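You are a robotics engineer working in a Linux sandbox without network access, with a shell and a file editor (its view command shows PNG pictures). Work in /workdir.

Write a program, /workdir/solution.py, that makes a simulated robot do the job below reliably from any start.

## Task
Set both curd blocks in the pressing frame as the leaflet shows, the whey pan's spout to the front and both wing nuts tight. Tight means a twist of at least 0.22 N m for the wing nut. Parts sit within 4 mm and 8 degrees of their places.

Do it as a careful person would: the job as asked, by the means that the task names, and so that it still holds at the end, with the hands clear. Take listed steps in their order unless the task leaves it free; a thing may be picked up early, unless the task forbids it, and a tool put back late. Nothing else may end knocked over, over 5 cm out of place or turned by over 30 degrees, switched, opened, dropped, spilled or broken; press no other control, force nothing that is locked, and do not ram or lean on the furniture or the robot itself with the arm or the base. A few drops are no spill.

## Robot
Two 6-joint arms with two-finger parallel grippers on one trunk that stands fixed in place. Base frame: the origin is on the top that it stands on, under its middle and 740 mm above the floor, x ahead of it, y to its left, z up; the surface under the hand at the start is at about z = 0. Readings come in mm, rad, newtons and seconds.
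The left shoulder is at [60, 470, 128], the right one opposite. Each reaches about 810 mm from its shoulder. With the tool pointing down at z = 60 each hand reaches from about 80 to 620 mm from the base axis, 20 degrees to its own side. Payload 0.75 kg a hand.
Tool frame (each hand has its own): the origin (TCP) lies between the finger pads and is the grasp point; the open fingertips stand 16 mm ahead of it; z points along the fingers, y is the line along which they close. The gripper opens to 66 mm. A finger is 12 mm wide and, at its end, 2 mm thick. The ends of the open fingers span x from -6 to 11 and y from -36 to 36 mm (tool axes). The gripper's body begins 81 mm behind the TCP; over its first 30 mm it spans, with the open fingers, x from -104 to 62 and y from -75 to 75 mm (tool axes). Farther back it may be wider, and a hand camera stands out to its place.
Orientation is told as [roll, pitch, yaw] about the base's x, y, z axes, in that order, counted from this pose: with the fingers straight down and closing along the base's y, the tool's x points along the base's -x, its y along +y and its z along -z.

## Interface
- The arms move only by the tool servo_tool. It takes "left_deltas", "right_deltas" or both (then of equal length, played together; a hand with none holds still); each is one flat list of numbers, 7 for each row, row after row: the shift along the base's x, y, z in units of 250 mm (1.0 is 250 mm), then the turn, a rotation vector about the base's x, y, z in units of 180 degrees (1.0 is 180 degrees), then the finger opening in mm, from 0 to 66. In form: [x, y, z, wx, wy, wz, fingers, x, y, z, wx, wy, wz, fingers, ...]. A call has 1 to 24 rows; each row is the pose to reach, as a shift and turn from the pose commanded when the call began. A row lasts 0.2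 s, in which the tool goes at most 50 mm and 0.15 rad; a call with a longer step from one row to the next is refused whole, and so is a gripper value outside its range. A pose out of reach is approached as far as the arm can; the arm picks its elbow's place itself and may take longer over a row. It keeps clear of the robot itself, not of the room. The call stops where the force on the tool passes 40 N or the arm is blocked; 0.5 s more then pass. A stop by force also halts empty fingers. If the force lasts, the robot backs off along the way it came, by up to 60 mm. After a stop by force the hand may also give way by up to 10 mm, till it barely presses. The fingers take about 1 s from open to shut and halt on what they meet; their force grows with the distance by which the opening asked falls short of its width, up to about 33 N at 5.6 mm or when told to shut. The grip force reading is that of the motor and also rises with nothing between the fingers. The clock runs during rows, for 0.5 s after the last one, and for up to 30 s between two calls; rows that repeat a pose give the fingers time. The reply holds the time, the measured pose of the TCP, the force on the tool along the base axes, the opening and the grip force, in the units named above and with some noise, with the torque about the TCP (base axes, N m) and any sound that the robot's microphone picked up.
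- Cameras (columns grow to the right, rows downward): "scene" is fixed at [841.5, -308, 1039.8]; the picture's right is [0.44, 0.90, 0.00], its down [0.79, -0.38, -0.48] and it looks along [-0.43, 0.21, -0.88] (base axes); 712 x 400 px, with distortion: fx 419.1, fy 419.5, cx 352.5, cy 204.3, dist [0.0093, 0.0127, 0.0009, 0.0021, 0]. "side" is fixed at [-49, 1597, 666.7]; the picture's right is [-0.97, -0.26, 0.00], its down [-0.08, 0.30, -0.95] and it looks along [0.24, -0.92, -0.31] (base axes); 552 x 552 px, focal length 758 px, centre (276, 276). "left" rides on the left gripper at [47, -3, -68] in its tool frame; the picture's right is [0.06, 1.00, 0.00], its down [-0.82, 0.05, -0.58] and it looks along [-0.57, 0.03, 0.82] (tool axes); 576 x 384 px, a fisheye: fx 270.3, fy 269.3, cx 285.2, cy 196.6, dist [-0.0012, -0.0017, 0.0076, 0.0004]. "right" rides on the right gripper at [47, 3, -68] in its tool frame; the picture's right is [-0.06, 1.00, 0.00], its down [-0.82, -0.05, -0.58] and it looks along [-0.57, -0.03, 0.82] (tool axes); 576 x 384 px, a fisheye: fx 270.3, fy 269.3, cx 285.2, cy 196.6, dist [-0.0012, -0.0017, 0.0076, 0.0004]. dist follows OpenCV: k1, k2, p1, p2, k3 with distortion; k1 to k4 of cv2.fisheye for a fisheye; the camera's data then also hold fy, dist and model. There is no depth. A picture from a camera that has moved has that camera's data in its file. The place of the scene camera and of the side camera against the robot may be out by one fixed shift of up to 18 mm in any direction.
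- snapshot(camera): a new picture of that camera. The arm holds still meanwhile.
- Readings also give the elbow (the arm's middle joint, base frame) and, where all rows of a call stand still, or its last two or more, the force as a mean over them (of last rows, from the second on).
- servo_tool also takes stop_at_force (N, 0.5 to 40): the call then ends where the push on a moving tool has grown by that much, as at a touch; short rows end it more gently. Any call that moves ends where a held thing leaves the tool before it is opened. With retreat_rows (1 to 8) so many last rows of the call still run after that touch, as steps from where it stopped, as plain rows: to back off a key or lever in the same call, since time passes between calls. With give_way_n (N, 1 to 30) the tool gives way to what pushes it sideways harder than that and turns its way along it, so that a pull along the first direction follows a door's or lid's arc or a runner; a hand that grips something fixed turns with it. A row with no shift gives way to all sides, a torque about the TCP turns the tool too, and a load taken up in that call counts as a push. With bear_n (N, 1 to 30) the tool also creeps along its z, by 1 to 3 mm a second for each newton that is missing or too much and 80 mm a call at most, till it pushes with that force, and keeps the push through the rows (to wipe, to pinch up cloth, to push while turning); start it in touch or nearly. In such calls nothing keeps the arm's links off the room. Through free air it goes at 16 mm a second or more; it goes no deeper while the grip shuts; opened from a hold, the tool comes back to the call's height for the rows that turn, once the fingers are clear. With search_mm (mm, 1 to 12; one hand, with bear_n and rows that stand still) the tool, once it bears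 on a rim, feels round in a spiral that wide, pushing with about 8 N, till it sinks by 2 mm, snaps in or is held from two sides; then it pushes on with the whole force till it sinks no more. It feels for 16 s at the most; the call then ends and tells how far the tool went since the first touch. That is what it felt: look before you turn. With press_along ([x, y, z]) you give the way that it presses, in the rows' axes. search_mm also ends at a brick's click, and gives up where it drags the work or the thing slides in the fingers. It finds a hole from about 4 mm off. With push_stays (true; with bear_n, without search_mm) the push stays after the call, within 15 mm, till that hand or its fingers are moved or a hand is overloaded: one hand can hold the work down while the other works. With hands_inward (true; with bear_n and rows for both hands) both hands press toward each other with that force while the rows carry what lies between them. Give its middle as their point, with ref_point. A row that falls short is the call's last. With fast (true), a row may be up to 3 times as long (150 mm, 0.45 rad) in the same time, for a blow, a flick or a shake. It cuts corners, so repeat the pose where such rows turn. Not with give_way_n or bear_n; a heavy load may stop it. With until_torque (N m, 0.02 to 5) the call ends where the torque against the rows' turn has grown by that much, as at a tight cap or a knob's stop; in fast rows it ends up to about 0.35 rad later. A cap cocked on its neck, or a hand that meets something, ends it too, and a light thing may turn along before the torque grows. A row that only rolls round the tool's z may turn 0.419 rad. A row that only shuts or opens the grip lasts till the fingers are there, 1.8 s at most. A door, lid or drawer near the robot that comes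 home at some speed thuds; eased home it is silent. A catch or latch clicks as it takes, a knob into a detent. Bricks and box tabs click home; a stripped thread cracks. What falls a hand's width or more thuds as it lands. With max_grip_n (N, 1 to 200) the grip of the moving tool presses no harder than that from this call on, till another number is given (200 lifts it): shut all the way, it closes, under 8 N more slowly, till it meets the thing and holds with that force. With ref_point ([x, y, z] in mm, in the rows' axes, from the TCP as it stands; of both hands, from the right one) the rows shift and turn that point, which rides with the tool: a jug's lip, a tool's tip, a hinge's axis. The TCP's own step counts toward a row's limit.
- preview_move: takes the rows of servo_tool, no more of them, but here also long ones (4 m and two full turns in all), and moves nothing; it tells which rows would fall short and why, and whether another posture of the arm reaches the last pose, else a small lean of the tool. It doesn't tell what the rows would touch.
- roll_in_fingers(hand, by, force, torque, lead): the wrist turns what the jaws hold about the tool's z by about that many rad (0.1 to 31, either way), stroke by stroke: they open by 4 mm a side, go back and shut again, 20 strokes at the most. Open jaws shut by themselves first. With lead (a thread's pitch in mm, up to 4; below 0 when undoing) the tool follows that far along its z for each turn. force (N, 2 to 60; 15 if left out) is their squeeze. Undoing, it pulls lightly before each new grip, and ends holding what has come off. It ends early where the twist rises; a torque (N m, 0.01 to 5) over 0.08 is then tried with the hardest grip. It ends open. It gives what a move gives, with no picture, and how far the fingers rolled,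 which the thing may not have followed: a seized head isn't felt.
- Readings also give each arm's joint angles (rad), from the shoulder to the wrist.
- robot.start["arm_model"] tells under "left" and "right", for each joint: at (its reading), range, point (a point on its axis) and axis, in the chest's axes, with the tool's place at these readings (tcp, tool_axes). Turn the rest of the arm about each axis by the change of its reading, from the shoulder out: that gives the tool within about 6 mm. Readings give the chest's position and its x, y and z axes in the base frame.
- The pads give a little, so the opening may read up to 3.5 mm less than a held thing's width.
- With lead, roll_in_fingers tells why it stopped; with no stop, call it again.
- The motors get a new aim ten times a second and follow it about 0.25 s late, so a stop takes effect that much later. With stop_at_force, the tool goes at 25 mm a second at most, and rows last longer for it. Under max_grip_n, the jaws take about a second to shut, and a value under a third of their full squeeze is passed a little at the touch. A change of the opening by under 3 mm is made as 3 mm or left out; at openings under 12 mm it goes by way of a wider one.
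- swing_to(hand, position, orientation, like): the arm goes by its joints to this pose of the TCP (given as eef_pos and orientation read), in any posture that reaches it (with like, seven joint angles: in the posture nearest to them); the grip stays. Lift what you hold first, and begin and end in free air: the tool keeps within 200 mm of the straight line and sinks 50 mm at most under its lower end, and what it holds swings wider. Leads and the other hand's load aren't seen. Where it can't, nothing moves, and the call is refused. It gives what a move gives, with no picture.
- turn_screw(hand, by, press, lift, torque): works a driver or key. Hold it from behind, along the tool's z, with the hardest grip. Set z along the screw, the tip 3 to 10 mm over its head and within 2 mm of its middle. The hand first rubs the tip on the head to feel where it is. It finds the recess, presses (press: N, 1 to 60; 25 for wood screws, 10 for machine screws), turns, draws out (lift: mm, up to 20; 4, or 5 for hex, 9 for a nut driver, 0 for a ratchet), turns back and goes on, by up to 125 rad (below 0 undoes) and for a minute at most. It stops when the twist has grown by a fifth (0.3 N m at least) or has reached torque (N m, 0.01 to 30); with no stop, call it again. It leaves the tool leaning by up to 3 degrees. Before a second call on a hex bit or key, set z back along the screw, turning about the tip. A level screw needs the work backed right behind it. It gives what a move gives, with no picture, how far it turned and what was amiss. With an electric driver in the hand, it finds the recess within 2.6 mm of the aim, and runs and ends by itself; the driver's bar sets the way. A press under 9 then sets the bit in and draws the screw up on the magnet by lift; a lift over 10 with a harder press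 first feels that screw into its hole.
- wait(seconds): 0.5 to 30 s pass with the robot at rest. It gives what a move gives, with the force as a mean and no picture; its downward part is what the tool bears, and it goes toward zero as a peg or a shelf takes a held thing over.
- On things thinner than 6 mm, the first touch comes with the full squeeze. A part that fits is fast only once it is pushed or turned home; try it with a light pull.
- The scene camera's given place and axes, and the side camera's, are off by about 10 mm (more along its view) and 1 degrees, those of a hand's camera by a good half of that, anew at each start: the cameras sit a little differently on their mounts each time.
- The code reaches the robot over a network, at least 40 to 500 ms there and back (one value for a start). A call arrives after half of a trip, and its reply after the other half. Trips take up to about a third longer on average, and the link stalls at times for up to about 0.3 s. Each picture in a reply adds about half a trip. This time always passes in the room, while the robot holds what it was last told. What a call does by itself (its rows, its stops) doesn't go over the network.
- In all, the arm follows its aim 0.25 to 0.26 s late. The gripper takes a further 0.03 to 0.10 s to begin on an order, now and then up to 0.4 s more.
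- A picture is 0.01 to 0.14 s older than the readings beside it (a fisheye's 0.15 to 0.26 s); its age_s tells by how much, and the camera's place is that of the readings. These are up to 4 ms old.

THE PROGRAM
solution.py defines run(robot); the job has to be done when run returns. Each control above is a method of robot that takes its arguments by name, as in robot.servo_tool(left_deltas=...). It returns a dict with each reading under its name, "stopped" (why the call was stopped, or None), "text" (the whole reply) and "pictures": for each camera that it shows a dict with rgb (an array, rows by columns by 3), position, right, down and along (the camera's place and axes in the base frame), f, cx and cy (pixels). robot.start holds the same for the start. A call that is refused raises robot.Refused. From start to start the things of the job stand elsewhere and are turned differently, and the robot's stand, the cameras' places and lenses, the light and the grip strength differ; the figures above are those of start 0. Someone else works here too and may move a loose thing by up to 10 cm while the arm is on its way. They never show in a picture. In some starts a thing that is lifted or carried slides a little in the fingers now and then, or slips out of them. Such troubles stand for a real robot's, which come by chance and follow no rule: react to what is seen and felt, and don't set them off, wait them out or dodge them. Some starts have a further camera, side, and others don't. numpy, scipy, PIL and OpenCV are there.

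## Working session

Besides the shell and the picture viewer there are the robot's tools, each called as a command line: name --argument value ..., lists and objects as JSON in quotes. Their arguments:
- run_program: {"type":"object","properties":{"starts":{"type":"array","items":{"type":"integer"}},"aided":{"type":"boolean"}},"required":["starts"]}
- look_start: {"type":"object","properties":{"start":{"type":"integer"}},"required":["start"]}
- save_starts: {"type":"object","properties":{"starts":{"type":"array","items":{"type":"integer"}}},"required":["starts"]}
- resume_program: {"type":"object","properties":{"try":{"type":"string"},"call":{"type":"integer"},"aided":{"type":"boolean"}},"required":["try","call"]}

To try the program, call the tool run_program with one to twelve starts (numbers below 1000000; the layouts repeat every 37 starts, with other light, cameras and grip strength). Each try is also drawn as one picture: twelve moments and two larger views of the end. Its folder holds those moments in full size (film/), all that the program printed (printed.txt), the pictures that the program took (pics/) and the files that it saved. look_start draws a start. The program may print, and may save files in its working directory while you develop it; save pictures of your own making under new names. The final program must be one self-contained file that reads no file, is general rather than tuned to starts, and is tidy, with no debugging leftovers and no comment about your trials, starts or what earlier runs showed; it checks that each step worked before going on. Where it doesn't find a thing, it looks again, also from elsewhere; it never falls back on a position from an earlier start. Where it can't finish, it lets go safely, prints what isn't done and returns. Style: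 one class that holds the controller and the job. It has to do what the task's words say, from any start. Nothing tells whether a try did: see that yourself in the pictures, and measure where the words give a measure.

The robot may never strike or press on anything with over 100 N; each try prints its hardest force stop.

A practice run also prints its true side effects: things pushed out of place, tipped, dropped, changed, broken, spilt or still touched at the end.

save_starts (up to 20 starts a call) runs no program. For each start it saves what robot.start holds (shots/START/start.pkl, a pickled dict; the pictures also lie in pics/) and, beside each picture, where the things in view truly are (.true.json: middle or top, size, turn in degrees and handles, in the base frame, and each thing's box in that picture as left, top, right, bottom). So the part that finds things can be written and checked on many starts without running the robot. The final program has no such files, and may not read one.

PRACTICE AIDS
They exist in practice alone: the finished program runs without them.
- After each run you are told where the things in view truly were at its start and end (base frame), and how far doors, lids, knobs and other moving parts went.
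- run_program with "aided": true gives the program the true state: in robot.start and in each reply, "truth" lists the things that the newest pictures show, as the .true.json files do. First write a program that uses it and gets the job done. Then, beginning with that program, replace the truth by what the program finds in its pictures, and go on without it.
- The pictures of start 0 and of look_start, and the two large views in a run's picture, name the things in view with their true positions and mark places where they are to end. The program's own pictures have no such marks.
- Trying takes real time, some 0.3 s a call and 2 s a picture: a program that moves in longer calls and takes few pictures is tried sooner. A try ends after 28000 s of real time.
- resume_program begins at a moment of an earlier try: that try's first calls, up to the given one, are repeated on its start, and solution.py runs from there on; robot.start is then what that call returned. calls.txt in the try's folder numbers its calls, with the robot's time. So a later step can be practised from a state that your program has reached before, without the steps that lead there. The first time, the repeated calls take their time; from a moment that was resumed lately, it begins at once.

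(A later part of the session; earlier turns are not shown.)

```bash
cd /workdir; cat src/6_skills.py src/7_nuts.py src/8_job.py src/9_run.py
```

```text
    # ------------------------------------------------------------ taking and putting

    def go(self, arm, tool, **options):
        """Moves to a pose by a free way; False if there is none."""
        legs = self.route(arm, nearest_posture(arm.side, tool))
        return bool(legs) and not self.travel(arm, *zip(legs, PACES), **options)

    def park(self, arm):
        rest = self.outlook(arm, 0, 200, 0, tilt=0)
        if np.linalg.norm(difference(rest, self.pose_of(arm))[:3]) > 40:
            self.go(arm, rest)

    def approach(self, arm, goal, check):
        """Moves to the pose that goal() gives, with a halt for check() before the way down."""
        planned = nearest_posture(arm.side, goal())
        legs = self.route(arm, planned)
        if not legs or self.travel(arm, *zip(legs[:2], PACES), hold=2) or not check():
            return False
        down = np.reshape(legs[2], (-1, 6)) + nearest_posture(arm.side, goal()) - planned
        return not self.travel(arm, (down, PACES[2]), hold=2)

    def lift(self, arm, height):
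        posture = nearest_posture(arm.side, shift(z=height) @ self.pose_of(arm))
        self.glide(arm, chain(arm.side, posture)[6], 8, hold=2)

    def settle(self, arm, goal, sideways, upright, tries, eye=None, **options):
        """Brings the tool to the pose that goal() gives, with a look from eye's camera before
        each correction. Tells whether it has come within these bounds."""
        for attempt in range(tries + 1):
            if eye:
                self.look(eye, arm.load)
            error = difference(goal(), self.pose_of(arm))
            spin, reach = error[3:], np.zeros((1, 3))
            if arm.load:
                reach = (carry(self.pose_of(arm.load), SOLES[arm.load.kind])
                         - self.pose_of(arm)[:3, 3])
            miss = error[:3] + np.cross(spin, reach)
            if (np.hypot(miss[:, 0], miss[:, 1]).max() < sideways
                    and np.abs(miss[:, 2]).max() < upright and np.linalg.norm(spin) < 0.03):
                return True
            if attempt == tries or self.glide(arm, goal(), 6, hold=2, **options):
                return False

    def take(self, plan):
        """Picks the thing up; False if it is not as planned, or the grip misses it or lets it
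        slide, in which case it is put back."""
        arm, thing, grip = plan.arm, plan.thing, plan.grip
        self.park(self.other(arm))
        thing.base = thing.base @ turn(Z_AXIS, plan.start)
        expected = self.pose_of(thing)

        def goal(height=APPROACH):
            return shift(z=height) @ self.pose_of(thing) @ grip.tool

        def as_planned(near=False):
            self.drift(thing, 2, 0.04)
            shot = self.look(arm)
            outline = shot.seen.get(id(thing))
            if self.support(shot, thing) < 0.55 and (near or outline and outline.share > 0.5):
                thing.trust = 0
            self.discover(shot)
            moved = difference(self.pose_of(thing), expected)
            room = self.room(arm.side, solve_joints(arm.side, goal(0)), grip.opening,
                             self.surroundings(thing), 1)
            arm.fingers = grip.opening
            return (thing.trust > 0 and room > -1 and np.linalg.norm(moved[:3]) < 14
                    and np.linalg.norm(moved[3:]) < 0.25)

        if not (self.approach(arm, goal, as_planned) and as_planned(near=True)):
            return False
        self.settle(arm, goal, 2, 6, 2)
        if not self.glide(arm, goal(1), 8, hold=2):
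            self.settle(arm, lambda: goal(0), 1.2, 1.5, 3)
            self.set_fingers(arm, 0, max_grip_n=HANDLING[thing.kind].force)
        if not max(grip.width - 5 - grip.give, 0.5 * grip.width) < arm.opening < grip.width + 3:
            self.set_fingers(arm, grip.opening)
            self.lift(arm, APPROACH)
            return False
        origin = Record(on=thing.parent, place=self.local_pose(thing), play=8)
        self.hand_over(thing, arm)
        arm.load, arm.grip, arm.least_width, thing.fallen = thing, grip, 0.5 * arm.opening, False
        self.burden(arm, HANDLING[thing.kind].sag)
        self.loosen(thing, self.sway(thing))
        self.lift(arm, APPROACH)
        self.look(arm, thing)
        pads = carry(inverse(self.local_pose(thing)), PAD_MIDDLE) - carry(grip.tool, PAD_MIDDLE)
        if np.linalg.norm(pads) > 7:
            self.lift(arm, min(expected[2, 3] - self.pose_of(thing)[2, 3], 0))
            self.release(arm, origin)
        return bool(arm.load)

    @staticmethod
    def burden(arm, sag):
        """Allows for a load that makes the shoulder sag by so much more, or less."""
        arm.leads[1:3] += sag * np.array([(-1, 0.4), (-0.4, 0.1)])
        arm.lead_doubt[1:3] += np.eye(2) * (0.25 * sag) ** 2

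    def unload(self, arm, opening):
        thing, arm.load = arm.load, None
        thing.shape = SHAPES[thing.kind]
        self.burden(arm, -HANDLING[thing.kind].sag)
        self.set_fingers(arm, opening)

    def off_seat(self, thing, seat):
        """How far the thing is from its seat: sideways, and upward at its highest end."""
        frame = inverse(self.seat_pose(seat)) @ self.pose_of(thing)
        return np.hypot(frame[0, 3], frame[1, 3]), carry(frame, SOLES[thing.kind])[:, 2].max()

    def target(self, seat, share):
        """The seat, shifted by up to a share of its play toward its true place in the frame."""
        frame, target = self.pose_of(self.frame), self.seat_pose(seat)
        if seat.on is None or seat.on is self.frame:
            return target
        x, y, _ = carry(inverse(frame), target[:3, 3])
        way = frame[:3, :2] @ (-x, -wrapped(y, RING_Y))
        return shift(*unit(way) * min(np.linalg.norm(way), share * seat.play)) @ target

    def viewpoints(self, arm, bar):
        """Poses of the tool from which its camera sees both ends of the held bar, best first."""
        bodies, number = self.bodies(arm), [id(thing) for thing in self.known()].index(id(bar))
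        frame, views = self.pose_of(bar), []
        marks = carry(frame, np.array([(0, y, 18) for y in (-124, -100, -70, 70, 100, 124)]))
        bounds = carry(frame, np.array(list(itertools.product((-18, 18), (-144, 144), (-20, 18)))))
        for angle, distance, height, tilt in itertools.product(
                np.radians(np.arange(0, 360, 12)), (170, 200, 230, 260), (40, 80), (-0.1, 0.15)):
            tool = (shift(*frame[:3, 3]) @ turn(Z_AXIS, angle) @ shift(-distance, 0, height)
                    @ turn(Y_AXIS, -tilt) @ DOWNWARD)
            cost = self.strain(arm, tool) + 2.5 * np.sin(angle) ** 4 + distance / 100
            camera = tool @ arm.mount
            eye = camera[:3, 3]
            if cost < np.inf and np.all(np.abs(unit(bounds - eye) @ camera[:3, :2]) < (0.72, 0.58)):
                fingers = [(FINGERS[side], tool @ shift(y=side * FULL_OPENING / 2))
                           for side in SIDES]
                hidden = (np.sum(cast(eye, unit(marks - eye), bodies)[1] != number)
                          + np.sum(cast(eye, unit(bounds - eye), fingers)[1] >= 0))
                views.append((cost + 0.5 * hidden, tool))
        return [tool for _, tool in sorted(views, key=lambda view: view[0])]

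    def post_witness(self, holder):
        """Sets the other hand to watch the bar, which hides the studs from the camera of the
        hand that holds it. Gives the arm that is to look."""
        arm, bar = self.other(holder), holder.load
        arm.fingers, around = FULL_OPENING, obstacles(self.bodies(arm))
        for tool in self.viewpoints(arm, bar):
            room = self.room(arm.side, solve_joints(arm.side, tool), FULL_OPENING, around, 30)
            if room >= 30 and self.go(arm, tool, hold=2):
                self.loosen(bar, np.r_[8 * self.local_pose(bar)[:3, 1], 0, 0, 0][:, None])
                return arm
        return holder

    def holding_pose(self, plan, height, share=0.25):
        """The pose of the tool that holds the thing so high over the place that it is offered to.
        A nut may lean a little for the arm to reach it."""
        seat, grip = plan.seat, inverse(self.local_pose(plan.thing))
        frame = (shift(*seat.play * plan.aside, height) @ self.target(seat, share)
                 @ turn(Z_AXIS, plan.end))
        return (reachable(plan.arm.side, frame, grip) if seat.threaded else frame) @ grip

    def in_reach(self, plan):
        tool = self.holding_pose(plan, plan.seat.rims[0])
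        return within_range(solve_joints(plan.arm.side, tool) - self.joint_errors(plan.arm))

    def pass_rim(self, plan, rim, eye):
        """Lines the held thing up over a rim and lowers it, in one place after another; True
        once it is past the rim."""
        arm, thing, seat = plan.arm, plan.thing, plan.seat
        for aside in plan.aside + OFFERS:
            plan.aside = aside
            if not self.in_reach(plan):
                break
            self.glide(arm, self.holding_pose(plan, rim + 4.5), 6, hold=2,
                       touching=rim < seat.rims[0])
            self.settle(arm, lambda: self.holding_pose(plan, rim + 4), 0.45 * seat.play + 0.1,
                        2.5, 6, eye, touching=rim < seat.rims[0])
            for _ in range(2):
                self.glide(arm, self.holding_pose(plan, max(rim - 6, seat.drop)), 4, hold=2,
                           touching=True)
                self.look(eye, thing)
                if self.off_seat(thing, seat)[1] < max(rim - 2.5, seat.drop + 2.8, seat.play):
                    return True
        return False

    def put(self, plan):
        """Carries the held thing to its seat and lowers it into it; False if it does not go in."""
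        arm, thing, seat = plan.arm, plan.thing, plan.seat

        def still_fits():
            self.loosen(thing, 0.5 * self.sway(thing))
            self.look(arm, thing)
            return self.in_reach(plan)

        plan.aside = np.zeros(2)
        if not self.approach(arm, lambda: self.holding_pose(plan, seat.rims[0] + 15), still_fits):
            return False
        eye = self.post_witness(arm) if thing.kind == 'bar' and seat.on else arm
        self.look(eye, thing)
        if not all(self.pass_rim(plan, rim, eye) for rim in seat.rims):
            return False
        if seat.drop < seat.rims[-1] - 6:
            self.settle(arm, lambda: self.holding_pose(plan, seat.drop, 0.6), 1.2, 1.5, 3,
                        touching=True)
        return True

    def lose(self, thing):
        """Notes that the thing is no longer where it was believed to be, and may have toppled."""
        x, y, _ = carry(self.pose_of(thing), thing.shape.middle)
        self.admit(thing, shift(x, y), None, (1, 1, 0.1, 0, 0, 0))
        thing.trust, thing.fallen = 0, thing.kind in TOPPLING

    def rests_in(self, arm, thing, seat, left):
        """Looks whether the thing has dropped into the seat from the pose where it was left."""
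        parent = seat.on and self.frame
        view = inverse(self.pose_of(parent))
        left, place = view @ left, view @ self.seat_pose(seat)
        yaw = wrapped(heading(left), thing.shape.period) if thing.shape.period else 0
        hidden = thing.kind == 'curd' and seat.on

        def suppose(frame):
            self.admit(thing, frame, parent, (0, 0, 0.4, 0.003, 0.003, 0))
            self.drift(thing, 1.5, 0.02)

        suppose(place if hidden else shift(*left[:2, 3], place[2, 3]) @ turn(Z_AXIS, yaw))
        thing.trust = 2
        if hidden and self.shows_curd(self.take_picture(arm), self.seat_pose(seat)):
            return True
        if hidden:
            suppose(left)
        shot = self.look(arm, thing, left)
        sideways, upward = self.off_seat(thing, seat)
        if (self.support(shot, thing, 0.45) > (0.25 if seat.on else 0.7)
                and sideways < seat.play + 2.5 and upward < 4 and not hidden):
            return True
        thing.trust = 2 * bool(seat.on and self.support(shot, thing) > 0.6)
        return False

    def release(self, arm, seat):
        """Lets go over the seat, draws back and looks; True if the thing rests in the seat."""
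        thing = arm.load
        self.unload(arm, arm.grip.opening)
        left = self.pose_of(thing)
        for height in (APPROACH + 10, 35):
            self.lift(arm, height)
            if self.rests_in(arm, thing, seat, left):
                return True
        if not thing.trust:
            self.lose(thing)
            self.discover(self.look(arm))
        return False

    def put_aside(self, arm):
        """Puts the held thing down on a free place on the table, letting it go a little above
        that if the fingertips are in the way."""
        self.park(self.other(arm))
        thing = arm.load
        grip = Record(tool=inverse(self.local_pose(thing)), opening=arm.grip.opening)
        around = self.surroundings(thing)
        rest = -max(lean(grip.tool @ DOWNWARD) - 1, 0) * (thing.kind in TOPPLING)
        for drop, seat in itertools.product(
                (0, 3, 8), itertools.islice(self.free_seats(thing, rest), 20)):
            seat.rims, seat.drop = [drop], drop
            end = self.stance(arm, thing, seat.place, grip, (drop, drop + 15), around, 5)[1]
            if end is not None and self.put(Record(thing=thing, arm=arm, seat=seat, end=end)):
                self.release(arm, seat)
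                return
        raise Stuck(f'there is no place to put the {thing.kind} down')

    # ------------------------------------------------------------ the wing nuts

    def catch_thread(self, plan):
        """Turns the held nut onto its stud; True if it then withstands a light pull."""
        arm, nut, seat = plan.arm, plan.thing, plan.seat

        def screw(angle, drop, **options):
            stud, grip = self.seat_pose(seat), inverse(self.local_pose(nut))
            top = stud @ shift(z=drop) @ turn(Z_AXIS, heading(inverse(stud) @ self.pose_of(nut)))
            path = [nearest_posture(arm.side, top @ turn(Z_AXIS, -part * angle), grip)
                    for part in np.linspace(0, 1, 25)]
            return self.travel(arm, (path, 8), hold=2, touching=True, **options)

        start = arm.joints[5]
        if screw(STROKE_END - start, seat.drop - 0.5, until_torque=0.15):
            screw(start - arm.joints[5] - 0.3, 0)
            return False
        pulled = nearest_posture(arm.side, shift(z=4.5) @ self.pose_of(nut),
                                 inverse(self.local_pose(nut)))
        self.glide(arm, chain(arm.side, pulled)[6], 3, hold=2, touching=True)
        self.loosen(nut, np.c_[self.sway(nut), (0, 0, 0, 0, 0, 0.15)])
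        self.look(arm, nut)
        caught = self.off_seat(nut, seat)[1] < 1.5
        if caught:
            self.relax(arm)
        return caught

    def stroke(self, arm, step):
        """Turns the fork on by step a row; True if the nut is tight before the stroke's end."""
        tight = False
        if self.roll(arm, STROKE_END, FORK_OPENING, step, until_torque=0.12):
            for _ in range(14):
                self.roll(arm, solve_joints(arm.side, arm.aim)[5] + 0.03, FORK_OPENING)
                tight = -arm.torque @ arm.reading[:3, 2] > TIGHT_TWIST
                if tight:
                    break
            self.roll(arm, arm.joints[5] - 0.15, FORK_OPENING)
        self.set_fingers(arm, FULL_OPENING)
        return tight

    def tighten(self, arm, nut):
        """Runs the nut down its stud, half a turn a stroke, until it is tight on the bar."""
        stud = shift(0, np.sign(nut.base[1, 3]) * STUD_Y)

        def follow_nut(turned):
            rest = self.local_pose(nut)
            place = stud @ shift(z=rest[2, 3] - PITCH * turned / (2 * np.pi))
            for doubt in (0.15, 0.6):
                self.admit(nut, place @ turn(Z_AXIS, heading(rest) - turned), self.frame,
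                           (0.3, 0.3, 0.4, 0.003, 0.003, doubt))
                if self.support(self.look(arm), nut) > 0.65:
                    break
            return self.local_pose(nut)[2, 3] - BAR_TOP

        def goal(height=APPROACH):
            joints = nearest_posture(arm.side, shift(z=height) @ self.pose_of(nut) @ FORK)
            joints[5] = wrapped(joints[5] + STROKE_END - ACROSS, np.pi) - STROKE_END + ACROSS
            return chain(arm.side, joints)[6]

        arm.fingers = FULL_OPENING
        gap = follow_nut(0)
        if not self.go(arm, goal()):
            raise Stuck('the nut cannot be reached')
        for _ in range(24):
            start = solve_joints(arm.side, goal(0))[5] - self.joint_errors(arm)[5]
            self.roll(arm, start, FULL_OPENING)
            self.settle(arm, lambda: goal(0), 1.5, 1.5, 3)
            self.relax(arm)
            tight = self.stroke(arm, 0.39 if gap > 2.5 else 0.08)
            gap = follow_nut(max(arm.joints[5] - start - FORK_PLAY, 0))
            if tight and gap < 2:
                self.lift(arm, APPROACH)
                self.tightened.append(nut)
                return
        raise Stuck('a wing nut does not get tight')

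    # ------------------------------------------------------------ the job

    def look_around(self, arm, outlook):
        self.park(self.other(arm))
        arm.fingers = FULL_OPENING
        if self.go(arm, self.outlook(arm, *outlook), hold=2):
            if not arm.calibrated:
                arm.calibrated = self.calibrate_fingers(self.take_picture(arm))
            self.discover(self.look(arm))

    def search(self, things):
        """Looks for those of the things that are missing: near where they were, then all round."""
        views = [(arm, outlook) for outlooks in (MORE_OUTLOOKS, OUTLOOKS) for arm in self.arms
                 for outlook in outlooks]
        for thing in things:
            if thing.trust == 0:
                views.sort(key=lambda view: np.linalg.norm(
                    carry(self.outlook(view[0], *view[1]), np.array([-90, 0, 270]))
                    - self.pose_of(thing)[:3, 3]))
        for arm, outlook in views:
            if any(thing.trust < 1 for thing in things):
                self.look_around(arm, outlook)
        missing = [thing.kind for thing in things if thing.trust < 1 and thing is not self.leaflet]
        if missing:
            raise Stuck('not found: ' + ', '.join(missing))

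    def survey(self):
        """Calibrates the hands and finds all things, first with one hand, then with the other."""
        left, right = self.arms
        for arm in self.arms:
            posture = solve_joints(arm.side, self.outlook(arm, *OUTLOOKS[0]))
            self.travel(arm, ([posture], PACES[1]), hold=2)
            arm.calibrated = self.calibrate_fingers(self.take_picture(arm))
        self.doubt[right.offset.start, right.offset.start] = 0
        for outlook in OUTLOOKS:
            self.look_around(right, outlook)
        self.loosen_waist(right)
        for outlook in OUTLOOKS[::-1]:
            self.look_around(left, outlook)
        self.search(self.things)
        frame = self.frame
        frame.base = frame.base @ turn(Z_AXIS, np.pi * round(heading(frame.base) / np.pi))

    def move(self, plan):
        """Takes the thing to the plan's seat; True if it rests there."""
        arm, thing, seat = plan.arm, plan.thing, plan.seat
        try:
            if not self.take(plan):
                return (bool(thing.parent and seat.on)
                        and self.rests_in(arm, thing, seat, self.pose_of(thing)))
            for _ in range(3 if seat.threaded else 1):
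                if seat.threaded:
                    tool = self.seat_pose(seat) @ inverse(self.local_pose(thing))
                    plan.end = solve_joints(arm.side, tool)[5] + STROKE_END
                if self.put(plan) and (not seat.threaded or self.catch_thread(plan)):
                    return self.release(arm, seat)
            self.put_aside(arm)
        except Slipped:
            if self.off_seat(thing, seat)[0] < seat.play + 3:
                return self.release(arm, seat)
            self.lose(thing)
            self.unload(arm, FULL_OPENING)
            self.lift(arm, APPROACH)
            self.discover(self.look(arm))
        return False

    def install(self, kind, on, place):
        """Gets a part of this kind into its seat, a place in the axes of the thing it rests on."""
        handling = HANDLING[kind]
        seat = Record(on=on, place=place, rims=handling.rims, drop=handling.drop,
                      play=handling.play, threaded=kind == 'nut')
        loose = [thing for thing in self.things
                 if thing.kind == kind and not any(thing is done for done in self.installed)]
        for _ in range(14):
            self.search(loose)
            wanted = [thing for thing in loose if thing.parent] or loose
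            plan = self.plan(wanted, seat) or self.plan_clearing(wanted, seat)
            if plan is None:
                raise Stuck(f'the {kind} cannot be reached')
            thing = plan.thing
            thing.arm = plan.arm
            if not self.move(plan):
                thing.failures.append(plan)
                thing.fallen = thing.fallen or thing.kind in TOPPLING and len(thing.failures) > 1
            elif plan.seat is seat:
                self.installed.append(thing)
                return thing
            else:
                thing.failures = []
        raise Stuck(f'the {kind} does not go into its seat')

    def assemble(self):
        """The leaflet's steps, in its order."""
        pan = self.install('pan', self.frame, shift(z=20))
        guide = self.install('guide', pan, shift(z=4))
        moulds = [self.install('mould', guide, shift(y=y)) for y in (RING_Y, -RING_Y)]
        for mould in moulds:
            self.install('curd', mould, shift(z=4))
        followers = [self.install('follower', mould, shift(z=50)) for mould in moulds]
        springs = [self.install('spring', follower, shift(z=12)) for follower in followers]
        for spring in springs:
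            self.install('pad', spring, shift(z=32))
        self.install('bar', self.frame, shift(z=SHOULDER_Z))
        for side in SIDES:
            nut = self.install('nut', self.frame, shift(0, side * STUD_Y, STUD_TOP - 3))
            self.tighten(nut.arm, nut)

    def stand_back(self, arm):
        """Puts down what the hand still holds, at worst on what is under it, and parks the arm."""
        if arm.load:
            with contextlib.suppress(Stuck, Slipped):
                self.put_aside(arm)
        if arm.load:
            with contextlib.suppress(Slipped):
                drop = shift(z=-self.pose_of(arm.load)[2, 3])
                self.glide(arm, drop @ self.pose_of(arm), 4, stop_at_force=15)
            self.unload(arm, FULL_OPENING)
        self.park(arm)

    def run(self):
        try:
            self.survey()
            self.assemble()
        except (Stuck, self.robot.Refused) as trouble:
            left = [thing.kind for thing in self.things[2:]
                    if not any(thing is done for done in self.installed)]
            print(f'Not done, as {trouble}. Not in place: {", ".join(left) or "nothing"}. '
                  f'Wing nuts not tight: {2 - len(self.tightened)}.')
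        for arm in self.arms:
            with contextlib.suppress(self.robot.Refused):
                self.stand_back(arm)


def run(robot):
    CurdPress(robot).run()
```

```bash
cd /workdir; sed -n 1,290p src/3_sight.py
```

```text
# ---------------------------------------------------------------- the controller

JOINT_ERROR = np.array([0.02, 0.01, 0.01, 0.05, 0.04, 0.05])
JOINT_SLACK = np.array([0.0015, 0.0015, 0.0015, 0.004, 0.004, 0.004])
MOUNT_ERROR = np.array([3.5, 3.5, 6, 0.008, 0.008, 0.008])
ROW_UNITS = np.array([250, 250, 250, np.pi, np.pi, np.pi])

# Where a hand looks round from: azimuth and radius from its shoulder, and roll.
OUTLOOKS = ((0.45, 330, 0), (-0.2, 300, 0), (0.5, 170, 0), (1.3, 280, 0), (0.9, 360, 0))
MORE_OUTLOOKS = ((1.9, 170, 0), (0.65, 400, 0.6), (0.1, 400, -0.5), (-0.6, 190, 0),
                 (1.1, 170, -0.5))
TALLEST_PART = 68.0

# To count as found, the large things must show this share of their outline, with so many points
# on it, and so much of that must fit.
PROOF = {'frame': (0.45, 60, 0.72), 'leaflet': (0.5, 55, 0.86)}
PACES = (12, 36, 14)
APPROACH = 30.0
RELAY_COST, LEAN_COST = 1.5, 25.0

# Where a part is offered to its seat, one try after another, in units of its play.
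OFFERS = 0.8 * np.array([(0, 0), (0, 0), (1, 0), (-1, 0), (0, 1), (0, -1)])

# A nut is turned by its wings, with the fingers half open like a fork. They turn freely by
# FORK_PLAY from square across the wings, and the wrist turns up to STROKE_END either way.
FORK_OPENING, FORK_PLAY, STROKE_END = 28.0, 0.75, 2.3
FORK = shift(z=24) @ turn(Z_AXIS, ACROSS) @ DOWNWARD
PITCH = 1.5
TIGHT_TWIST = 0.5


class Slipped(Exception):
    """The held thing has left the fingers."""


class Stuck(Exception):
    """The job cannot go on."""


class CurdPress:
    """Sees, plans, moves the arms and does the job."""

    def __init__(self, robot):
        self.robot = robot
        blocks = (slice(first, first + 6) for first in itertools.count(0, 6))
        self.things = [Record(kind=kind, shape=form, block=next(blocks), base=None, parent=None,
                              trust=-1, fallen=False, votes=0, failures=[])
                       for kind, form in SHAPES.items() for _ in range(form.count)]
        self.frame, self.leaflet, self.pan = self.things[:3]
        self.installed, self.tightened = [], []
        self.arms = [Record(kind='arm', side=side, offset=next(blocks), slack=next(blocks),
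                            camera=Record(kind='camera', block=next(blocks)), joints=None,
                            table_colour=None, fingers=FULL_OPENING, load=None, calibrated=False,
                            adrift=True)
                     for side in SHOULDERS]
        size = next(blocks).start
        self.state, self.doubt = np.zeros(size), np.zeros((size, size))
        self.take_readings(robot.start)
        for arm in self.arms:
            picture = robot.start['pictures'][arm.side]
            height, width = picture['rgb'].shape[:2]
            cells = np.stack(np.mgrid[:height:CELL, :width:CELL][::-1], -1) + (CELL - 1) / 2
            arm.rays = pixel_rays(picture, cells).reshape(-1, 3)
            arm.lit = np.linalg.norm(cells - (width / 2, height / 2), axis=2) < IMAGE_CIRCLE
            arm.mount = inverse(arm.reading) @ camera_frame(picture)
            axes = np.kron(np.eye(2), arm.mount[:3, :3])
            self.admit(arm.camera, arm.mount, arm, axes * MOUNT_ERROR)
            self.doubt[arm.offset, arm.offset] = np.diag(JOINT_ERROR ** 2)
            self.doubt[arm.slack, arm.slack] = np.diag(JOINT_SLACK ** 2)
            arm.aim, arm.leads = arm.reading, LEADS.copy()
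            arm.lead_doubt = LEAD_DOUBT[:, None] ** 2 * np.eye(2)

    # ------------------------------------------------------------ the estimate

    def take_readings(self, reply):
        for arm in self.arms:
            joints = np.delete(reply[arm.side + '_joint angles'], 2) * JOINT_SIGNS[arm.side]
            if arm.joints is not None:
                self.loosen_arm(arm, np.abs(joints - arm.joints).sum())
            rotation = Rotation.from_euler('xyz', reply[arm.side + '_orientation']).as_matrix()
            arm.reading = pose(reply[arm.side + '_eef_pos'], rotation) @ DOWNWARD
            arm.joints, arm.opening = joints, reply[arm.side + '_grip_width']
            arm.force = np.array(reply[arm.side + '_wrist_force'])
            arm.torque = np.array(reply[arm.side + '_torque'])

    def loosen_arm(self, arm, travel):
        """The play of the joints is forgotten as the arm moves."""
        kept = np.exp(-travel)
        self.state[arm.slack] *= kept
        self.doubt[arm.slack] *= kept
        self.doubt[:, arm.slack] *= kept
        self.doubt[arm.slack, arm.slack] += np.diag(JOINT_SLACK ** 2 * (1 - kept ** 2))

    def loosen_waist(self, arm):
        """Allows for an error of the arm's first joint, which would turn all that it has seen."""
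        way = np.zeros(len(self.state))
        way[arm.offset.start] = JOINT_ERROR[0]
        for thing in self.known():
            lever = self.pose_of(thing)[:3, 3] - SHOULDERS[arm.side]
            way[thing.block] = np.r_[np.cross(Z_AXIS, lever), Z_AXIS] * JOINT_ERROR[0]
        self.doubt += np.outer(way, way)

    def admit(self, thing, base, parent, spread):
        """Starts the estimate of a thing anew, at the pose base in its parent's axes."""
        thing.base, thing.parent = base, parent
        self.state[thing.block] = self.doubt[thing.block] = self.doubt[:, thing.block] = 0
        self.loosen(thing, spread)

    def loosen(self, thing, spread):
        """Adds doubt: six standard deviations, or a matrix with one likely change a column."""
        spread = np.diag(spread) if np.ndim(spread) == 1 else spread
        self.doubt[thing.block, thing.block] += spread @ spread.T

    def drift(self, thing, distance, angle):
        """Allows that the thing has slid and turned by about so much on what it rests on."""
        turns = thing.shape.period or toppled(thing.base)
        self.loosen(thing, (distance, distance, 0, 0, 0, angle if turns else 0))

    def hand_over(self, thing, parent):
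        """From now on the thing rides with another parent; what is known of it is kept."""
        motion = self.influence(thing) - self.influence(parent)
        thing.base = inverse(self.pose_of(parent)) @ self.pose_of(thing)
        thing.parent, self.state[thing.block] = parent, 0
        change = np.eye(len(self.state))
        change[thing.block] = np.linalg.solve(self.influence(thing)[:, thing.block], motion)
        self.doubt = change @ self.doubt @ change.T

    def known(self):
        return [thing for thing in self.things if thing.base is not None]

    def joint_errors(self, arm):
        return self.state[arm.offset] + self.state[arm.slack]

    def pose_of(self, item):
        """The true pose of a tool, a camera or a thing."""
        if item is None:
            return np.eye(4)
        if item.kind == 'arm':
            rest = inverse(chain(item.side, item.joints)[-1]) @ item.reading
            return chain(item.side, item.joints + self.joint_errors(item))[-1] @ rest
        return self.pose_of(item.parent) @ self.local_pose(item)

    def local_pose(self, thing):
        return nudged(thing.base, self.state[thing.block])

    def influence(self, item):
        """How each number of the state moves the item, as (motion at the origin, turn)."""
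        result = np.zeros((6, len(self.state)))
        if item is not None and item.kind == 'arm':
            frames = chain(item.side, item.joints + self.joint_errors(item))
            result[:, item.offset] = result[:, item.slack] = joint_twists(frames)
        elif item is not None:
            result, parent = self.influence(item.parent), self.pose_of(item.parent)
            block = np.kron(np.eye(2), parent[:3, :3])
            origin = carry(parent, self.local_pose(item)[:3, 3])
            block[:3, 3:] = cross_matrix(origin) @ block[3:, 3:]
            result[:, item.block] = block
        return result

    def other(self, arm):
        return self.arms[arm is self.arms[0]]

    def posture(self, arm):
        """The true joint angles."""
        return solve_joints(arm.side, arm.reading) + self.joint_errors(arm)

    def bodies(self, arm, without=None):
        """All that stands around this arm, as (shape, pose): the things, then the robot."""
        other = self.other(arm)
        links = chain(other.side, self.posture(other))
        return ([(thing.shape, self.pose_of(thing))
                 for thing in self.known() if thing is not without]
                + [(FINGERS[side], links[6] @ shift(y=side * other.opening / 2)) for side in SIDES]
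                + [(PALM, links[6]), (LIMB, links[3]), (LIMB, links[1] @ shift(z=300)),
                   (FIXTURES, np.eye(4))])

    # ------------------------------------------------------------ sight

    def take_picture(self, arm):
        picture = self.robot.snapshot(camera=arm.side)['pictures'][arm.side]
        self.loosen_arm(arm, 0.03)
        if arm.load and arm.load.kind == 'curd':
            arm.load.shape = squeezed_curd(arm.opening)
        shot = Record(arm=arm, lens=picture, image=picture['rgb'].astype(np.float32))
        self.mask_fingers(shot)
        features = colour_features(picture['rgb'])
        bare = self.free_cells(shot, 0)[0]
        if bare.sum() > 400 or arm.table_colour is None:
            arm.table_colour = np.median(features[CELL // 2::CELL, CELL // 2::CELL][bare], 0)
        shot.likely = likelihoods(features - arm.table_colour)
        shot.grey = unit(np.exp([arm.table_colour[1] + 0.1, 0, arm.table_colour[2] + 0.11]))
        return shot

    def cell_owners(self, shot, bodies):
        camera = self.pose_of(shot.arm.camera)
        owner = cast(camera[:3, 3], shot.arm.rays @ camera[:3, :3].T, bodies)[1]
        return owner.reshape(shot.arm.lit.shape)

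    def free_cells(self, shot, height, without=None):
        """Which cells of the picture look onto the table past all that is known, and for each
        cell the place and the distance at which it meets this height."""
        taken = (self.cell_owners(shot, self.bodies(shot.arm, without)) >= 0).astype(np.uint8)
        camera = self.pose_of(shot.arm.camera)
        rays = (shot.arm.rays @ camera[:3, :3].T).reshape(*taken.shape, 3)
        depth = (camera[2, 3] - height) / np.maximum(-rays[..., 2], 1e-3)
        spots = camera[:2, 3] + rays[..., :2] * depth[..., None]
        return shot.open & (cv2.dilate(taken, np.ones((3, 3))) == 0) & on_table(spots), spots, depth

    def mask_fingers(self, shot):
        tool, half = self.pose_of(shot.arm), shot.arm.opening / 2
        fingers = [(FINGERS[side], tool @ shift(y=side * half)) for side in SIDES]
        free = (self.cell_owners(shot, fingers) < 0) & shot.arm.lit
        shot.open = cv2.erode(free.astype(np.uint8), np.ones((3, 3)), borderValue=0) > 0

    def trace(self, shot, item, samples):
        """An outline in the picture from rows of point, tangent and outward direction."""
        view = inverse(self.pose_of(shot.arm.camera)) @ self.pose_of(item)
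        points = samples[:, :3]
        pixels, along, out = (project(shot.lens, carry(view, points + 0.1 * way))
                              for way in (0, samples[:, 3:6], samples[:, 6:9]))
        normals = unit(along - pixels)[:, ::-1] * (1, -1)
        normals *= np.sign(((out - pixels) * normals).sum(1))[:, None]
        return Record(item=item, points=points, pixels=pixels, normals=normals,
                      inner=samples[:, 9].astype(int), outer=np.full(len(points), TABLE))

    @staticmethod
    def select(outline, keep):
        for name in ('points', 'pixels', 'normals', 'inner', 'outer'):
            setattr(outline, name, getattr(outline, name)[keep])

    def finger_outline(self, shot):
        rows = []
        for side, (first, last, outward, count) in itertools.product(SIDES, FINGER_EDGES):
            along = unit(np.subtract(last, first))
            out = unit(np.cross(along, np.subtract(first, shot.arm.mount[:3, 3]))) * outward
            for point in np.linspace(first, last, count + 2)[1:-1] + (0, shot.arm.opening / 2, 0):
                rows.append(np.r_[np.r_[point, along, out] * np.tile((1, side, 1), 3), BLACK])
        return self.trace(shot, shot.arm, np.array(rows))

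    def outlines(self, shot, items):
        """The outlines that the items should show, each point with the materials beside it."""
        if not items or items[0] is shot.arm:
            return [self.finger_outline(shot) for _ in items]
        camera, result = self.pose_of(shot.arm.camera), []
        for thing in items:
            eye = carry(inverse(self.pose_of(thing)), camera[:3, 3])
            spacing = max(np.linalg.norm(eye - thing.shape.middle), 70) * 4 / shot.lens['f']
            pieces = [(silhouette(solid, eye, spacing), solid.material)
                      for solid in thing.shape.solids if solid.material != OTHER]
            samples = np.vstack([np.c_[piece, np.full(len(piece), material)]
                                 for piece, material in pieces])
            outline = self.trace(shot, thing, samples[samples[:, 2] < thing.shape.distinct])
            seen = in_view(shot, outline.pixels)
            outline.share = seen.sum() / max(len(seen), 1)
            self.select(outline, seen)
            result.append(outline)
        where = np.vstack([o.pixels[:, None] + o.normals[:, None] * [[-2.2], [-.8], [.8], [2.2]]
                           for o in result])
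        rays = pixel_rays(shot.lens, where).reshape(-1, 3) @ camera[:3, :3].T
        cuts = np.cumsum([len(outline.points) for outline in result])[:-1]
        materials, owners = (np.split(a.reshape(-1, 4), cuts)
                             for a in cast(camera[:3, 3], rays, self.bodies(shot.arm)))
        numbers = [id(thing) for thing in self.known()]
        for outline, material, owner in zip(result, materials, owners):
            outline.outer = material[:, 3]
            self.select(outline, (owner[:, 1] == numbers.index(id(outline.item)))
                        & (material[:, 0] == outline.inner) & (material[:, 1] == outline.inner)
                        & (material[:, 2] == outline.outer) & (outline.outer != outline.inner)
                        & ~np.isin([outline.inner, outline.outer], (WHITE, CREAM)).all(0))
        return [outline for outline in result if len(outline.points) >= 6]

    def linearise(self, shot, outline):
        """The outline's pixels now, how they change with a relative twist, and its distances."""
        camera = self.pose_of(shot.arm.camera)
        world = carry(self.pose_of(outline.item), outline.points)
        local = carry(inverse(camera), world)
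        pixels = project(shot.lens, local)
        slopes = (project(shot.lens, local[:, None] + 0.01 * camera[:3, :3]) - pixels[:, None])
        slopes = slopes.transpose(0, 2, 1) * 100
        slopes = np.concatenate([slopes, np.cross(world[:, None], slopes)], 2)
        return pixels, slopes, np.linalg.norm(local, axis=1)

    def sweep(self, shot, outlines, doubt):
        """Tries a grid along the three widest directions of doubt and moves the estimate to the
        best fit. Gives the doubt that is left and that fit, or None if there is no need."""
        camera = self.influence(shot.arm.camera)
        slopes = np.vstack([self.linearise(shot, o)[1] @ (self.influence(o.item) - camera)
                            for o in outlines])
        columns = [np.concatenate([getattr(outline, name) for outline in outlines])
                   for name in ('pixels', 'normals', 'inner', 'outer')]
```

```bash
cd /workdir/dev; cat t54.py; echo ------; cat t55.py; ls ../tmp/noroute_*; cat edit.py; cat build.py; cat ex5.py
```

```text
# offline planning of whole jobs: python t54.py seed movers [layouts]
from rp import *
import json,multiprocessing as mp
F=json.load(open('frames.json'));seed,movers=int(sys.argv[1]),int(sys.argv[2])
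class C(CurdPress):
    def search(s,things): pass
    def tighten(s,arm,nut):
        nut.base=shift(z=-9.5)@nut.base
    def setarm(s,a,tool): q=nearest_posture(a.side,tool)-s.joint_errors(a);a.reading=chain(a.side,q)[6];a.joints=q
    def move(s,plan):
        a,t,seat=plan.arm,plan.thing,plan.seat;tag=''
        for b in s.arms: s.setarm(b,s.outlook(b,0,200,0,tilt=0));b.opening=b.fingers=66
        t.base=t.base@turn(Z_AXIS,plan.start);src=shift(z=APPROACH)@s.pose_of(t)@plan.grip.tool
        if not s.route(a,nearest_posture(a.side,src)): tag+='!in%s'%s.pose_of(t)[:2,3].round();pickle.dump((s.__dict__|{'robot':None},s.arms.index(a) if 0 else a.side,src),open('../tmp/noroute_%d_%d_%s.pkl'%(seed,s.k,t.kind),'wb'))
        s.setarm(a,src);old=t.base;s.admit(t,inverse(plan.grip.tool),a,np.zeros(6));a.load=t;a.opening=plan.grip.width;a.fingers=0;plan.aside=np.zeros(2)
        goal=s.holding_pose(plan,seat.rims[0]+15)
        if not s.route(a,nearest_posture(a.side,goal)): tag+='!on'
        if not s.in_reach(plan): tag+='!reach'
        if seat.threaded:
            l=np.degrees(lean(s.holding_pose(plan,0)@DOWNWARD))
            if l>.3: tag+='lean%.1f'%l
        a.load=None;par=seat.on and s.frame;s.admit(t,inverse(s.pose_of(par))@s.seat_pose(seat)@turn(Z_AXIS,plan.end),par,np.zeros(6))
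        if tag or seat.on is None or plan.cost>2.2: s.out.append('%s%s%s%.0f(%.1f)%s'%('~'*(seat.on is None)+'c'*s.cleared,t.kind[:2].replace('pa',t.kind[:3]),a.side[0].upper(),np.degrees(lean(plan.grip.tool@DOWNWARD)),plan.cost,tag+'w'*(t.kind=='nut' and plan.grip.width<9)))
        s.cleared=False
        return True
    def plan_clearing(s,*a): s.cleared=True;return super().plan_clearing(*a)
def one(k):
    rng=np.random.default_rng(seed*100+k);c=restore('030_36',28,cls=C);c.out=[];c.k=k;c.cleared=False;c.state[:]=0
    for a in c.arms: c.state[a.offset]=rng.normal(size=6)*JOINT_ERROR*.8
    truth={}
    for f in sorted(glob.glob(f'/workdir/shots/{k}/pics/*.true.json')):
        for x in json.load(open(f))['things']: truth[tuple(x['centre'])]=x
    G=shift(*rng.normal(size=2)*4);c.frame.base=G@shift(*F[str(k)]);c.leaflet.base=G@shift(F[str(k)][0]+305,F[str(k)][1]);todo=c.things[1:]
    for x in truth.values():
        t=next(t for t in todo if t.kind==KIND[x['name']]);todo=[o for o in todo if o is not t]
        t.base=G@shift(*x['centre'][:2])@turn(Z_AXIS,np.radians(x['yaw']+90))@shift(*-t.shape.middle[:2])
    if [t for t in todo if t.kind!='leaflet']: return '%d: truth lacks %s'%(k,[t.kind for t in todo])
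    for i in rng.choice(np.arange(2,len(c.things)),movers,replace=False):
        t=c.things[i]
        for _ in range(50):
            a=rng.uniform(0,6.3);P=shift(*rng.uniform(30,100)*np.array([np.cos(a),np.sin(a)]))@t.base@turn(Z_AXIS,rng.normal()*.2)
            if clearance(carry(P,SKINS[t.kind]),c.surroundings(t),20)>8 and on_table(P[:2,3]): t.base=P;break
    t0=time.time()
    try: c.assemble()
    except Stuck as e:
        c.out.append('STUCK %s %s'%(e,[c.pose_of(t)[:2,3].round() for t in c.things if t.parent is None and t.kind in str(e)]))
    return '%d %s %.0fs: %s'%(k,F[str(k)],time.time()-t0,' '.join(c.out))
if __name__=='__main__':
    with mp.Pool(2) as P:
        for l in P.imap(one,[int(a) for a in sys.argv[3:]] or range(37)): print(l,flush=True)
------
from rp import *
for f in sorted(glob.glob('../tmp/noroute_*.pkl')):
    d,side,src=pickle.load(open(f,'rb'));c=CurdPress.__new__(CurdPress);c.__dict__.update(d);a=c.arms[side=='right']
    around=obstacles(c.bodies(a));q=nearest_posture(a.side,src)
    print(f,side,src[:3,3],q,'route',bool(c.route(a,q)))
    print('  room',[round(c.room(a.side,nearest_posture(a.side,shift(z=u)@src),66,around,40),1) for u in range(0,200,15)])
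    print('  high',[round(c.room(a.side,nearest_posture(a.side,shift(z=u)@src),66,around,40,None,TALLEST_PART),1) for u in range(0,200,15)])
    p=nearest_posture(a.side,shift(z=90)@src);q0=c.posture(a)
    print('  line',[round(c.room(a.side,q0+(p-q0)*u,66,around,40,None,TALLEST_PART),1) for u in np.linspace(0,1,14)],q0)
../tmp/noroute_0_12_pad.pkl
../tmp/noroute_0_5_spring.pkl
../tmp/noroute_1_28_pad.pkl
../tmp/noroute_2_25_pad.pkl
../tmp/noroute_3_5_spring.pkl
def sub(f,a,b,n=1):
    f=f if f.startswith('/') else '/workdir/src/'+f+('' if f.endswith('.py') else '.py')
    s=open(f).read();assert s.count(a)>=1,(f,a);open(f,'w').write(s.replace(a,b) if n==0 else s.replace(a,b,n))
# python build.py            -> dev/sol.py
# python build.py final      -> solution.py (clean)
# python build.py rec ex5 [more] [@run:call]  -> solution.py with hooks (and a checkpoint to resume from)
import glob,sys,pickle,base64,zlib
src=''.join(open(f).read() for f in sorted(glob.glob('/workdir/src/[0-9]_*.py')))
open('/workdir/dev/sol.py','w').write(src)
if len(sys.argv)>1:
    extra=''
    for a in sys.argv[1:]:
        if a[0]=='@':
            run,call=a[1:].split(':');pts=pickle.load(open(glob.glob(f'/workdir/runs/{run}*/notes.pkl')[0],'rb'))[1]
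            extra+='\nRESUME=(%d,%r)\n'%(int(call),base64.b64encode(zlib.compress(pts[int(call)])))
        elif a!='final': extra+='\n\n'+open('/workdir/dev/'+a+'.py').read()
    open('/workdir/solution.py','w').write(src+extra)
import time as _time
np.set_printoptions(precision=1,suppress=True,linewidth=200)
LINES=[]
def say(*a): LINES.append(' '.join(str(x) for x in a))
NOTES=[]
def both(*a): say(*a)
def note(t): NOTES.append(t)
class Dev(CurdPress):
    k=0;first=0;cur=None
    def n(s): return s.first+len(s.robot.log)-1
    def survey(s):
        if not s.first: super().survey();both(s.n(),'frame',s.pose_of(s.frame)[:2,3],'%.0f'%np.degrees(heading(s.pose_of(s.frame))))
    def look(s,arm,watched=None,elsewhere=None):
        shot=super().look(arm,watched,elsewhere);s.mark(shot,watched);return shot
    def mark(s,shot,watched):
        s.robot.notes[s.n()]=dict(state=s.state.copy(),poses=[(t.kind,s.pose_of(t)) for t in s.known()],cam=s.pose_of(shot.arm.camera),tool=s.pose_of(shot.arm),
            out=[(o.item.kind,o.support,s.linearise(shot,o)[0].astype(np.float32),o.found.astype(np.float32),o.normals.astype(np.float32),o.score.astype(np.float32)) for o in shot.seen.values()])
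        txt='';w=watched or (s.cur and s.cur.thing)
        if w:
            txt='%s sup %.2f'%(w.kind,s.support(shot,w))
            if s.cur and s.cur.thing is w:
                T=inverse(s.seat_pose(s.cur.seat))@s.pose_of(w);txt+=' rel %s lean %.1f yaw %.1f'%(T[:3,3],np.degrees(lean(T)),np.degrees(wrapped(heading(T),np.pi)))
                if s.cur.arm.load: d=difference(s.local_pose(w),inverse(s.cur.arm.grip.tool));txt+=' inhand %s %s'%(-d[:3],-np.degrees(d[3:]))
        tr=[t for t in s.robot.log[-1][2].get('truth',()) if w and w.kind=='bar' and t['name']=='pressing bar']
        if tr:
            c0=s.pose_of(s.frame)[:2,3];c0=np.array([220,-90])+50*np.round((c0-(220,-90))/50);txt='ERR %s '%((inverse(s.pose_of(s.frame))@s.pose_of(w))[:3,3]+(0,0,9)-(np.array(tr[0]['centre'])-(*c0,0)))+txt
        say('  ',s.n(),'look',shot.arm.side[0],txt,'|',' '.join('%s%.0f'%(o.item.kind[:2],o.support*100) for o in shot.seen.values()))
    def try_patch(s,shot,thing,spots):
        old=None if thing.base is None else s.pose_of(thing)[:3,3];r=super().try_patch(shot,thing,spots)
        if r and old is not None: (both if s.cur else say)(s.n(),'refound',thing.kind,old,'->',s.pose_of(thing)[:3,3],'lean %.0f'%np.degrees(lean(s.pose_of(thing))))
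        return r
    def glide(s,arm,goal,pace=12,**k):
        r=super().glide(arm,goal,pace,**k);d=difference(s.pose_of(arm),goal)
        say('  ',s.n(),'glide err',d[:3],np.degrees(d[3:]),'F',arm.force,'w',arm.opening,r or '');return r
    def roll(s,arm,angle,opening,*a,**k):
        r=super().roll(arm,angle,opening,*a,**k)
        say('  ',s.n(),'roll q6 %.3f'%arm.joints[5],a,'tool',(inverse(s.pose_of(s.frame))@s.pose_of(arm))[:3,3],'F',arm.force,'T %.2f %.2f %.2f'%tuple(arm.torque),'w',arm.opening,r);return r
    def take_readings(s,rep):
        super().take_readings(rep)
        ex=[l for l in rep.get('text','').split('\n') if not l.startswith(('left_','right_','chest','clock','left joints allow','right joints allow','stops so far'))]
        if ex: (say if 'torque grew' in str(ex) else both)(s.n(),'TEXT',' / '.join(ex)[:330])
    def set_fingers(s,arm,opening,**k):
        r=super().set_fingers(arm,opening,**k);say('  ',s.n(),'fingers',opening,'->',arm.opening,'F',arm.force);return r
    def take(s,plan):
        s.cur=plan;say(s.n(),'TAKE',plan.thing.kind,plan.arm.side,'tilt %.0f cost %.1f'%(np.degrees(lean(plan.grip.tool@DOWNWARD)),plan.cost),'relay' if plan.seat.on is None else '','lean %.0f to %.0f'%(np.degrees(lean(s.pose_of(plan.thing))),np.degrees(lean(plan.seat.place))),s.pose_of(plan.thing)[:3,3])
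        r=super().take(plan)
        if not r: both(s.n(),'take failed',plan.thing.kind)
        return r
    def put(s,plan):
        s.cur=plan;say(s.n(),'PUT',(plan.arm.leads[1:3]*1e3).ravel());r=super().put(plan)
        if not r: both(s.n(),'put failed',plan.thing.kind)
        return r
    def release(s,arm,seat):
        k=arm.load.kind;r=super().release(arm,seat)
        if not r: both(s.n(),'not seated',k)
        return r
    def catch_thread(s,plan):
        r=super().catch_thread(plan)
        if not r: both(s.n(),'not caught')
        return r
    def stroke(s,arm,step):
        r=super().stroke(arm,step)
        if r: both(s.n(),'tight',arm.side,'gap %.1f'%(s.local_pose(s.cur.thing)[2,3]-BAR_TOP) if s.cur else '')
        return r
    def shows_curd(s,shot,seat):
        r=super().shows_curd(shot,seat);shot.seen={};say('  ',s.n(),'shows curd',r);return r
    def lose(s,thing): both(s.n(),'LOST',thing.kind,s.pose_of(thing)[:3,3]);super().lose(thing)
    def install(s,kind,*a,**k):
        s.k+=1
        if s.k<=len(s.installed): return s.installed[s.k-1]
        s.checkpoint(kind);return super().install(kind,*a,**k)
    def tighten(s,arm,nut):
        if getattr(nut,'tight',0): return
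        s.checkpoint('tighten');r=super().tighten(arm,nut);nut.tight=1;return r
    def checkpoint(s,tag):
        d={k:v for k,v in s.__dict__.items() if k not in('robot','cur','k','first')};s.robot.points[s.n()]=pickle.dumps(d);say(s.n(),'CHECKPOINT',tag)
RESUME=None
def make(r):
    if RESUME is None: return Dev(r)
    import base64,zlib
    c=Dev.__new__(Dev);c.__dict__.update(pickle.loads(zlib.decompress(base64.b64decode(RESUME[1]))));c.robot=r;c.first=RESUME[0]
    for t in c.things: t.shape=SHAPES[t.kind]
    if 'upgrade' in globals(): upgrade(c)
    return c
def run(robot):
    r=Recorder(robot);r.notes={};r.points={};c=make(r);t0=_time.process_time()
    try: c.run()
    except Exception: print(traceback.format_exc()[-400:]);say(traceback.format_exc())
    c.checkpoint('end');print('calls',c.n(),'cpu %.0f'%(_time.process_time()-t0),len(c.installed),len(c.tightened))
    open('trace.txt','w').write('\n'.join(LINES));pickle.dump((r.notes,r.points),open('notes.pkl','wb'));r.save()
```

```bash
cd /workdir/dev; export OPENBLAS_NUM_THREADS=1; time python t55.py
```

```text
../tmp/noroute_0_12_pad.pkl right [113.69   4.38  52.42] [1.4  0.48 1.49 0.15 1.14 1.81] route False
  room [np.float64(11.1), np.float64(11.1), np.float64(11.1), np.float64(11.1), np.float64(11.1), np.float64(11.1), np.float64(11.1), np.float64(11.1), np.float64(11.1), np.float64(11.1), np.float64(11.1), np.float64(11.1), np.float64(11.1), np.float64(11.1)]
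  high [np.float64(-31.6), np.float64(-16.6), np.float64(-1.6), np.float64(11.1), np.float64(11.1), np.float64(11.1), np.float64(11.1), np.float64(11.1), np.float64(11.1), np.float64(11.1), np.float64(11.1), np.float64(11.1), np.float64(11.1), np.float64(11.1)]
  line [40, 40, 40, 40, 40, 40, 40, 40, 40, 40, 40, 40, 40, np.float64(11.1)] [ 0.   -0.5   1.84  0.    1.81  0.  ]
../tmp/noroute_0_5_spring.pkl right [ 661.58 -169.23   62.09] [0.31 0.88 0.96 0.8  0.81 1.95] route False
  room [np.float64(-1.0), np.float64(0.4), np.float64(-1.6), np.float64(3.9), np.float64(12.6), np.float64(21.4), np.float64(25.2), np.float64(25.2), np.float64(25.2), np.float64(25.2), np.float64(25.5), np.float64(28.0), np.float64(35.0), 40]
  high [np.float64(-29.6), np.float64(-14.6), np.float64(-1.6), np.float64(3.9), np.float64(12.6), np.float64(21.4), np.float64(25.2), np.float64(25.2), np.float64(25.2), np.float64(25.2), np.float64(25.5), np.float64(28.0), np.float64(35.0), 40]
  line [40, 40, 40, 40, 40, 40, 40, 40, 40, 40, 40, 40, 40, np.float64(25.2)] [-0.   -0.5   1.84  0.    1.81 -0.  ]
../tmp/noroute_1_28_pad.pkl right [112.41  75.39  53.  ] [ 1.47  0.77  0.96 -0.    1.41  1.44] route False
  room [np.float64(10.8), np.float64(10.8), np.float64(10.8), np.float64(10.8), np.float64(10.8), np.float64(10.8), np.float64(10.8), np.float64(10.8), np.float64(10.8), np.float64(10.8), np.float64(11.0), np.float64(10.8), np.float64(10.8), np.float64(10.8)]
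  high [np.float64(-31.0), np.float64(-16.0), np.float64(-1.0), np.float64(10.8), np.float64(10.8), np.float64(10.8), np.float64(10.8), np.float64(10.8), np.float64(10.8), np.float64(10.8), np.float64(11.0), np.float64(10.8), np.float64(10.8), np.float64(10.8)]
  line [40, 40, 40, 40, 40, 40, 40, 40, 40, 40, 40, 40, 40, np.float64(10.8)] [ 0.   -0.5   1.84 -0.    1.81  0.  ]
../tmp/noroute_2_25_pad.pkl right [125.   -23.09  52.42] [ 1.47  0.37  1.67 -0.12  1.01 -2.24] route False
  room [np.float64(5.5), np.float64(5.5), np.float64(5.5), np.float64(5.5), np.float64(5.5), np.float64(5.5), np.float64(5.5), np.float64(5.5), np.float64(5.5), np.float64(5.5), np.float64(5.5), np.float64(5.5), np.float64(5.5), np.float64(5.5)]
  high [np.float64(-31.6), np.float64(-16.6), np.float64(-1.6), np.float64(5.5), np.float64(5.5), np.float64(5.5), np.float64(5.5), np.float64(5.5), np.float64(5.5), np.float64(5.5), np.float64(5.5), np.float64(5.5), np.float64(5.5), np.float64(5.5)]
  line [40, 40, 40, 40, 40, 40, 40, 40, 40, 40, np.float64(31.1), np.float64(1.3), np.float64(18.9), np.float64(5.5)] [-0.   -0.5   1.84  0.    1.81 -0.  ]
../tmp/noroute_3_5_spring.pkl right [ 666.25 -175.05   62.09] [0.3  0.89 0.93 0.79 0.83 1.95] route False
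  room [np.float64(-1.0), np.float64(0.4), np.float64(-1.6), np.float64(3.9), np.float64(12.6), np.float64(21.4), np.float64(25.2), np.float64(25.2), np.float64(25.2), np.float64(25.2), np.float64(25.7), np.float64(28.2), np.float64(35.2), 40]
  high [np.float64(-29.6), np.float64(-14.6), np.float64(-1.6), np.float64(3.9), np.float64(12.6), np.float64(21.4), np.float64(25.2), np.float64(25.2), np.float64(25.2), np.float64(25.2), np.float64(25.7), np.float64(28.2), np.float64(35.2), 40]
  line [40, 40, 40, 40, 40, 40, 40, 40, 40, 40, 40, 40, 40, np.float64(25.2)] [-0.   -0.5   1.84 -0.    1.81 -0.  ]
real	0m1.420s
user	0m1.095s
sys	0m0.099s
```

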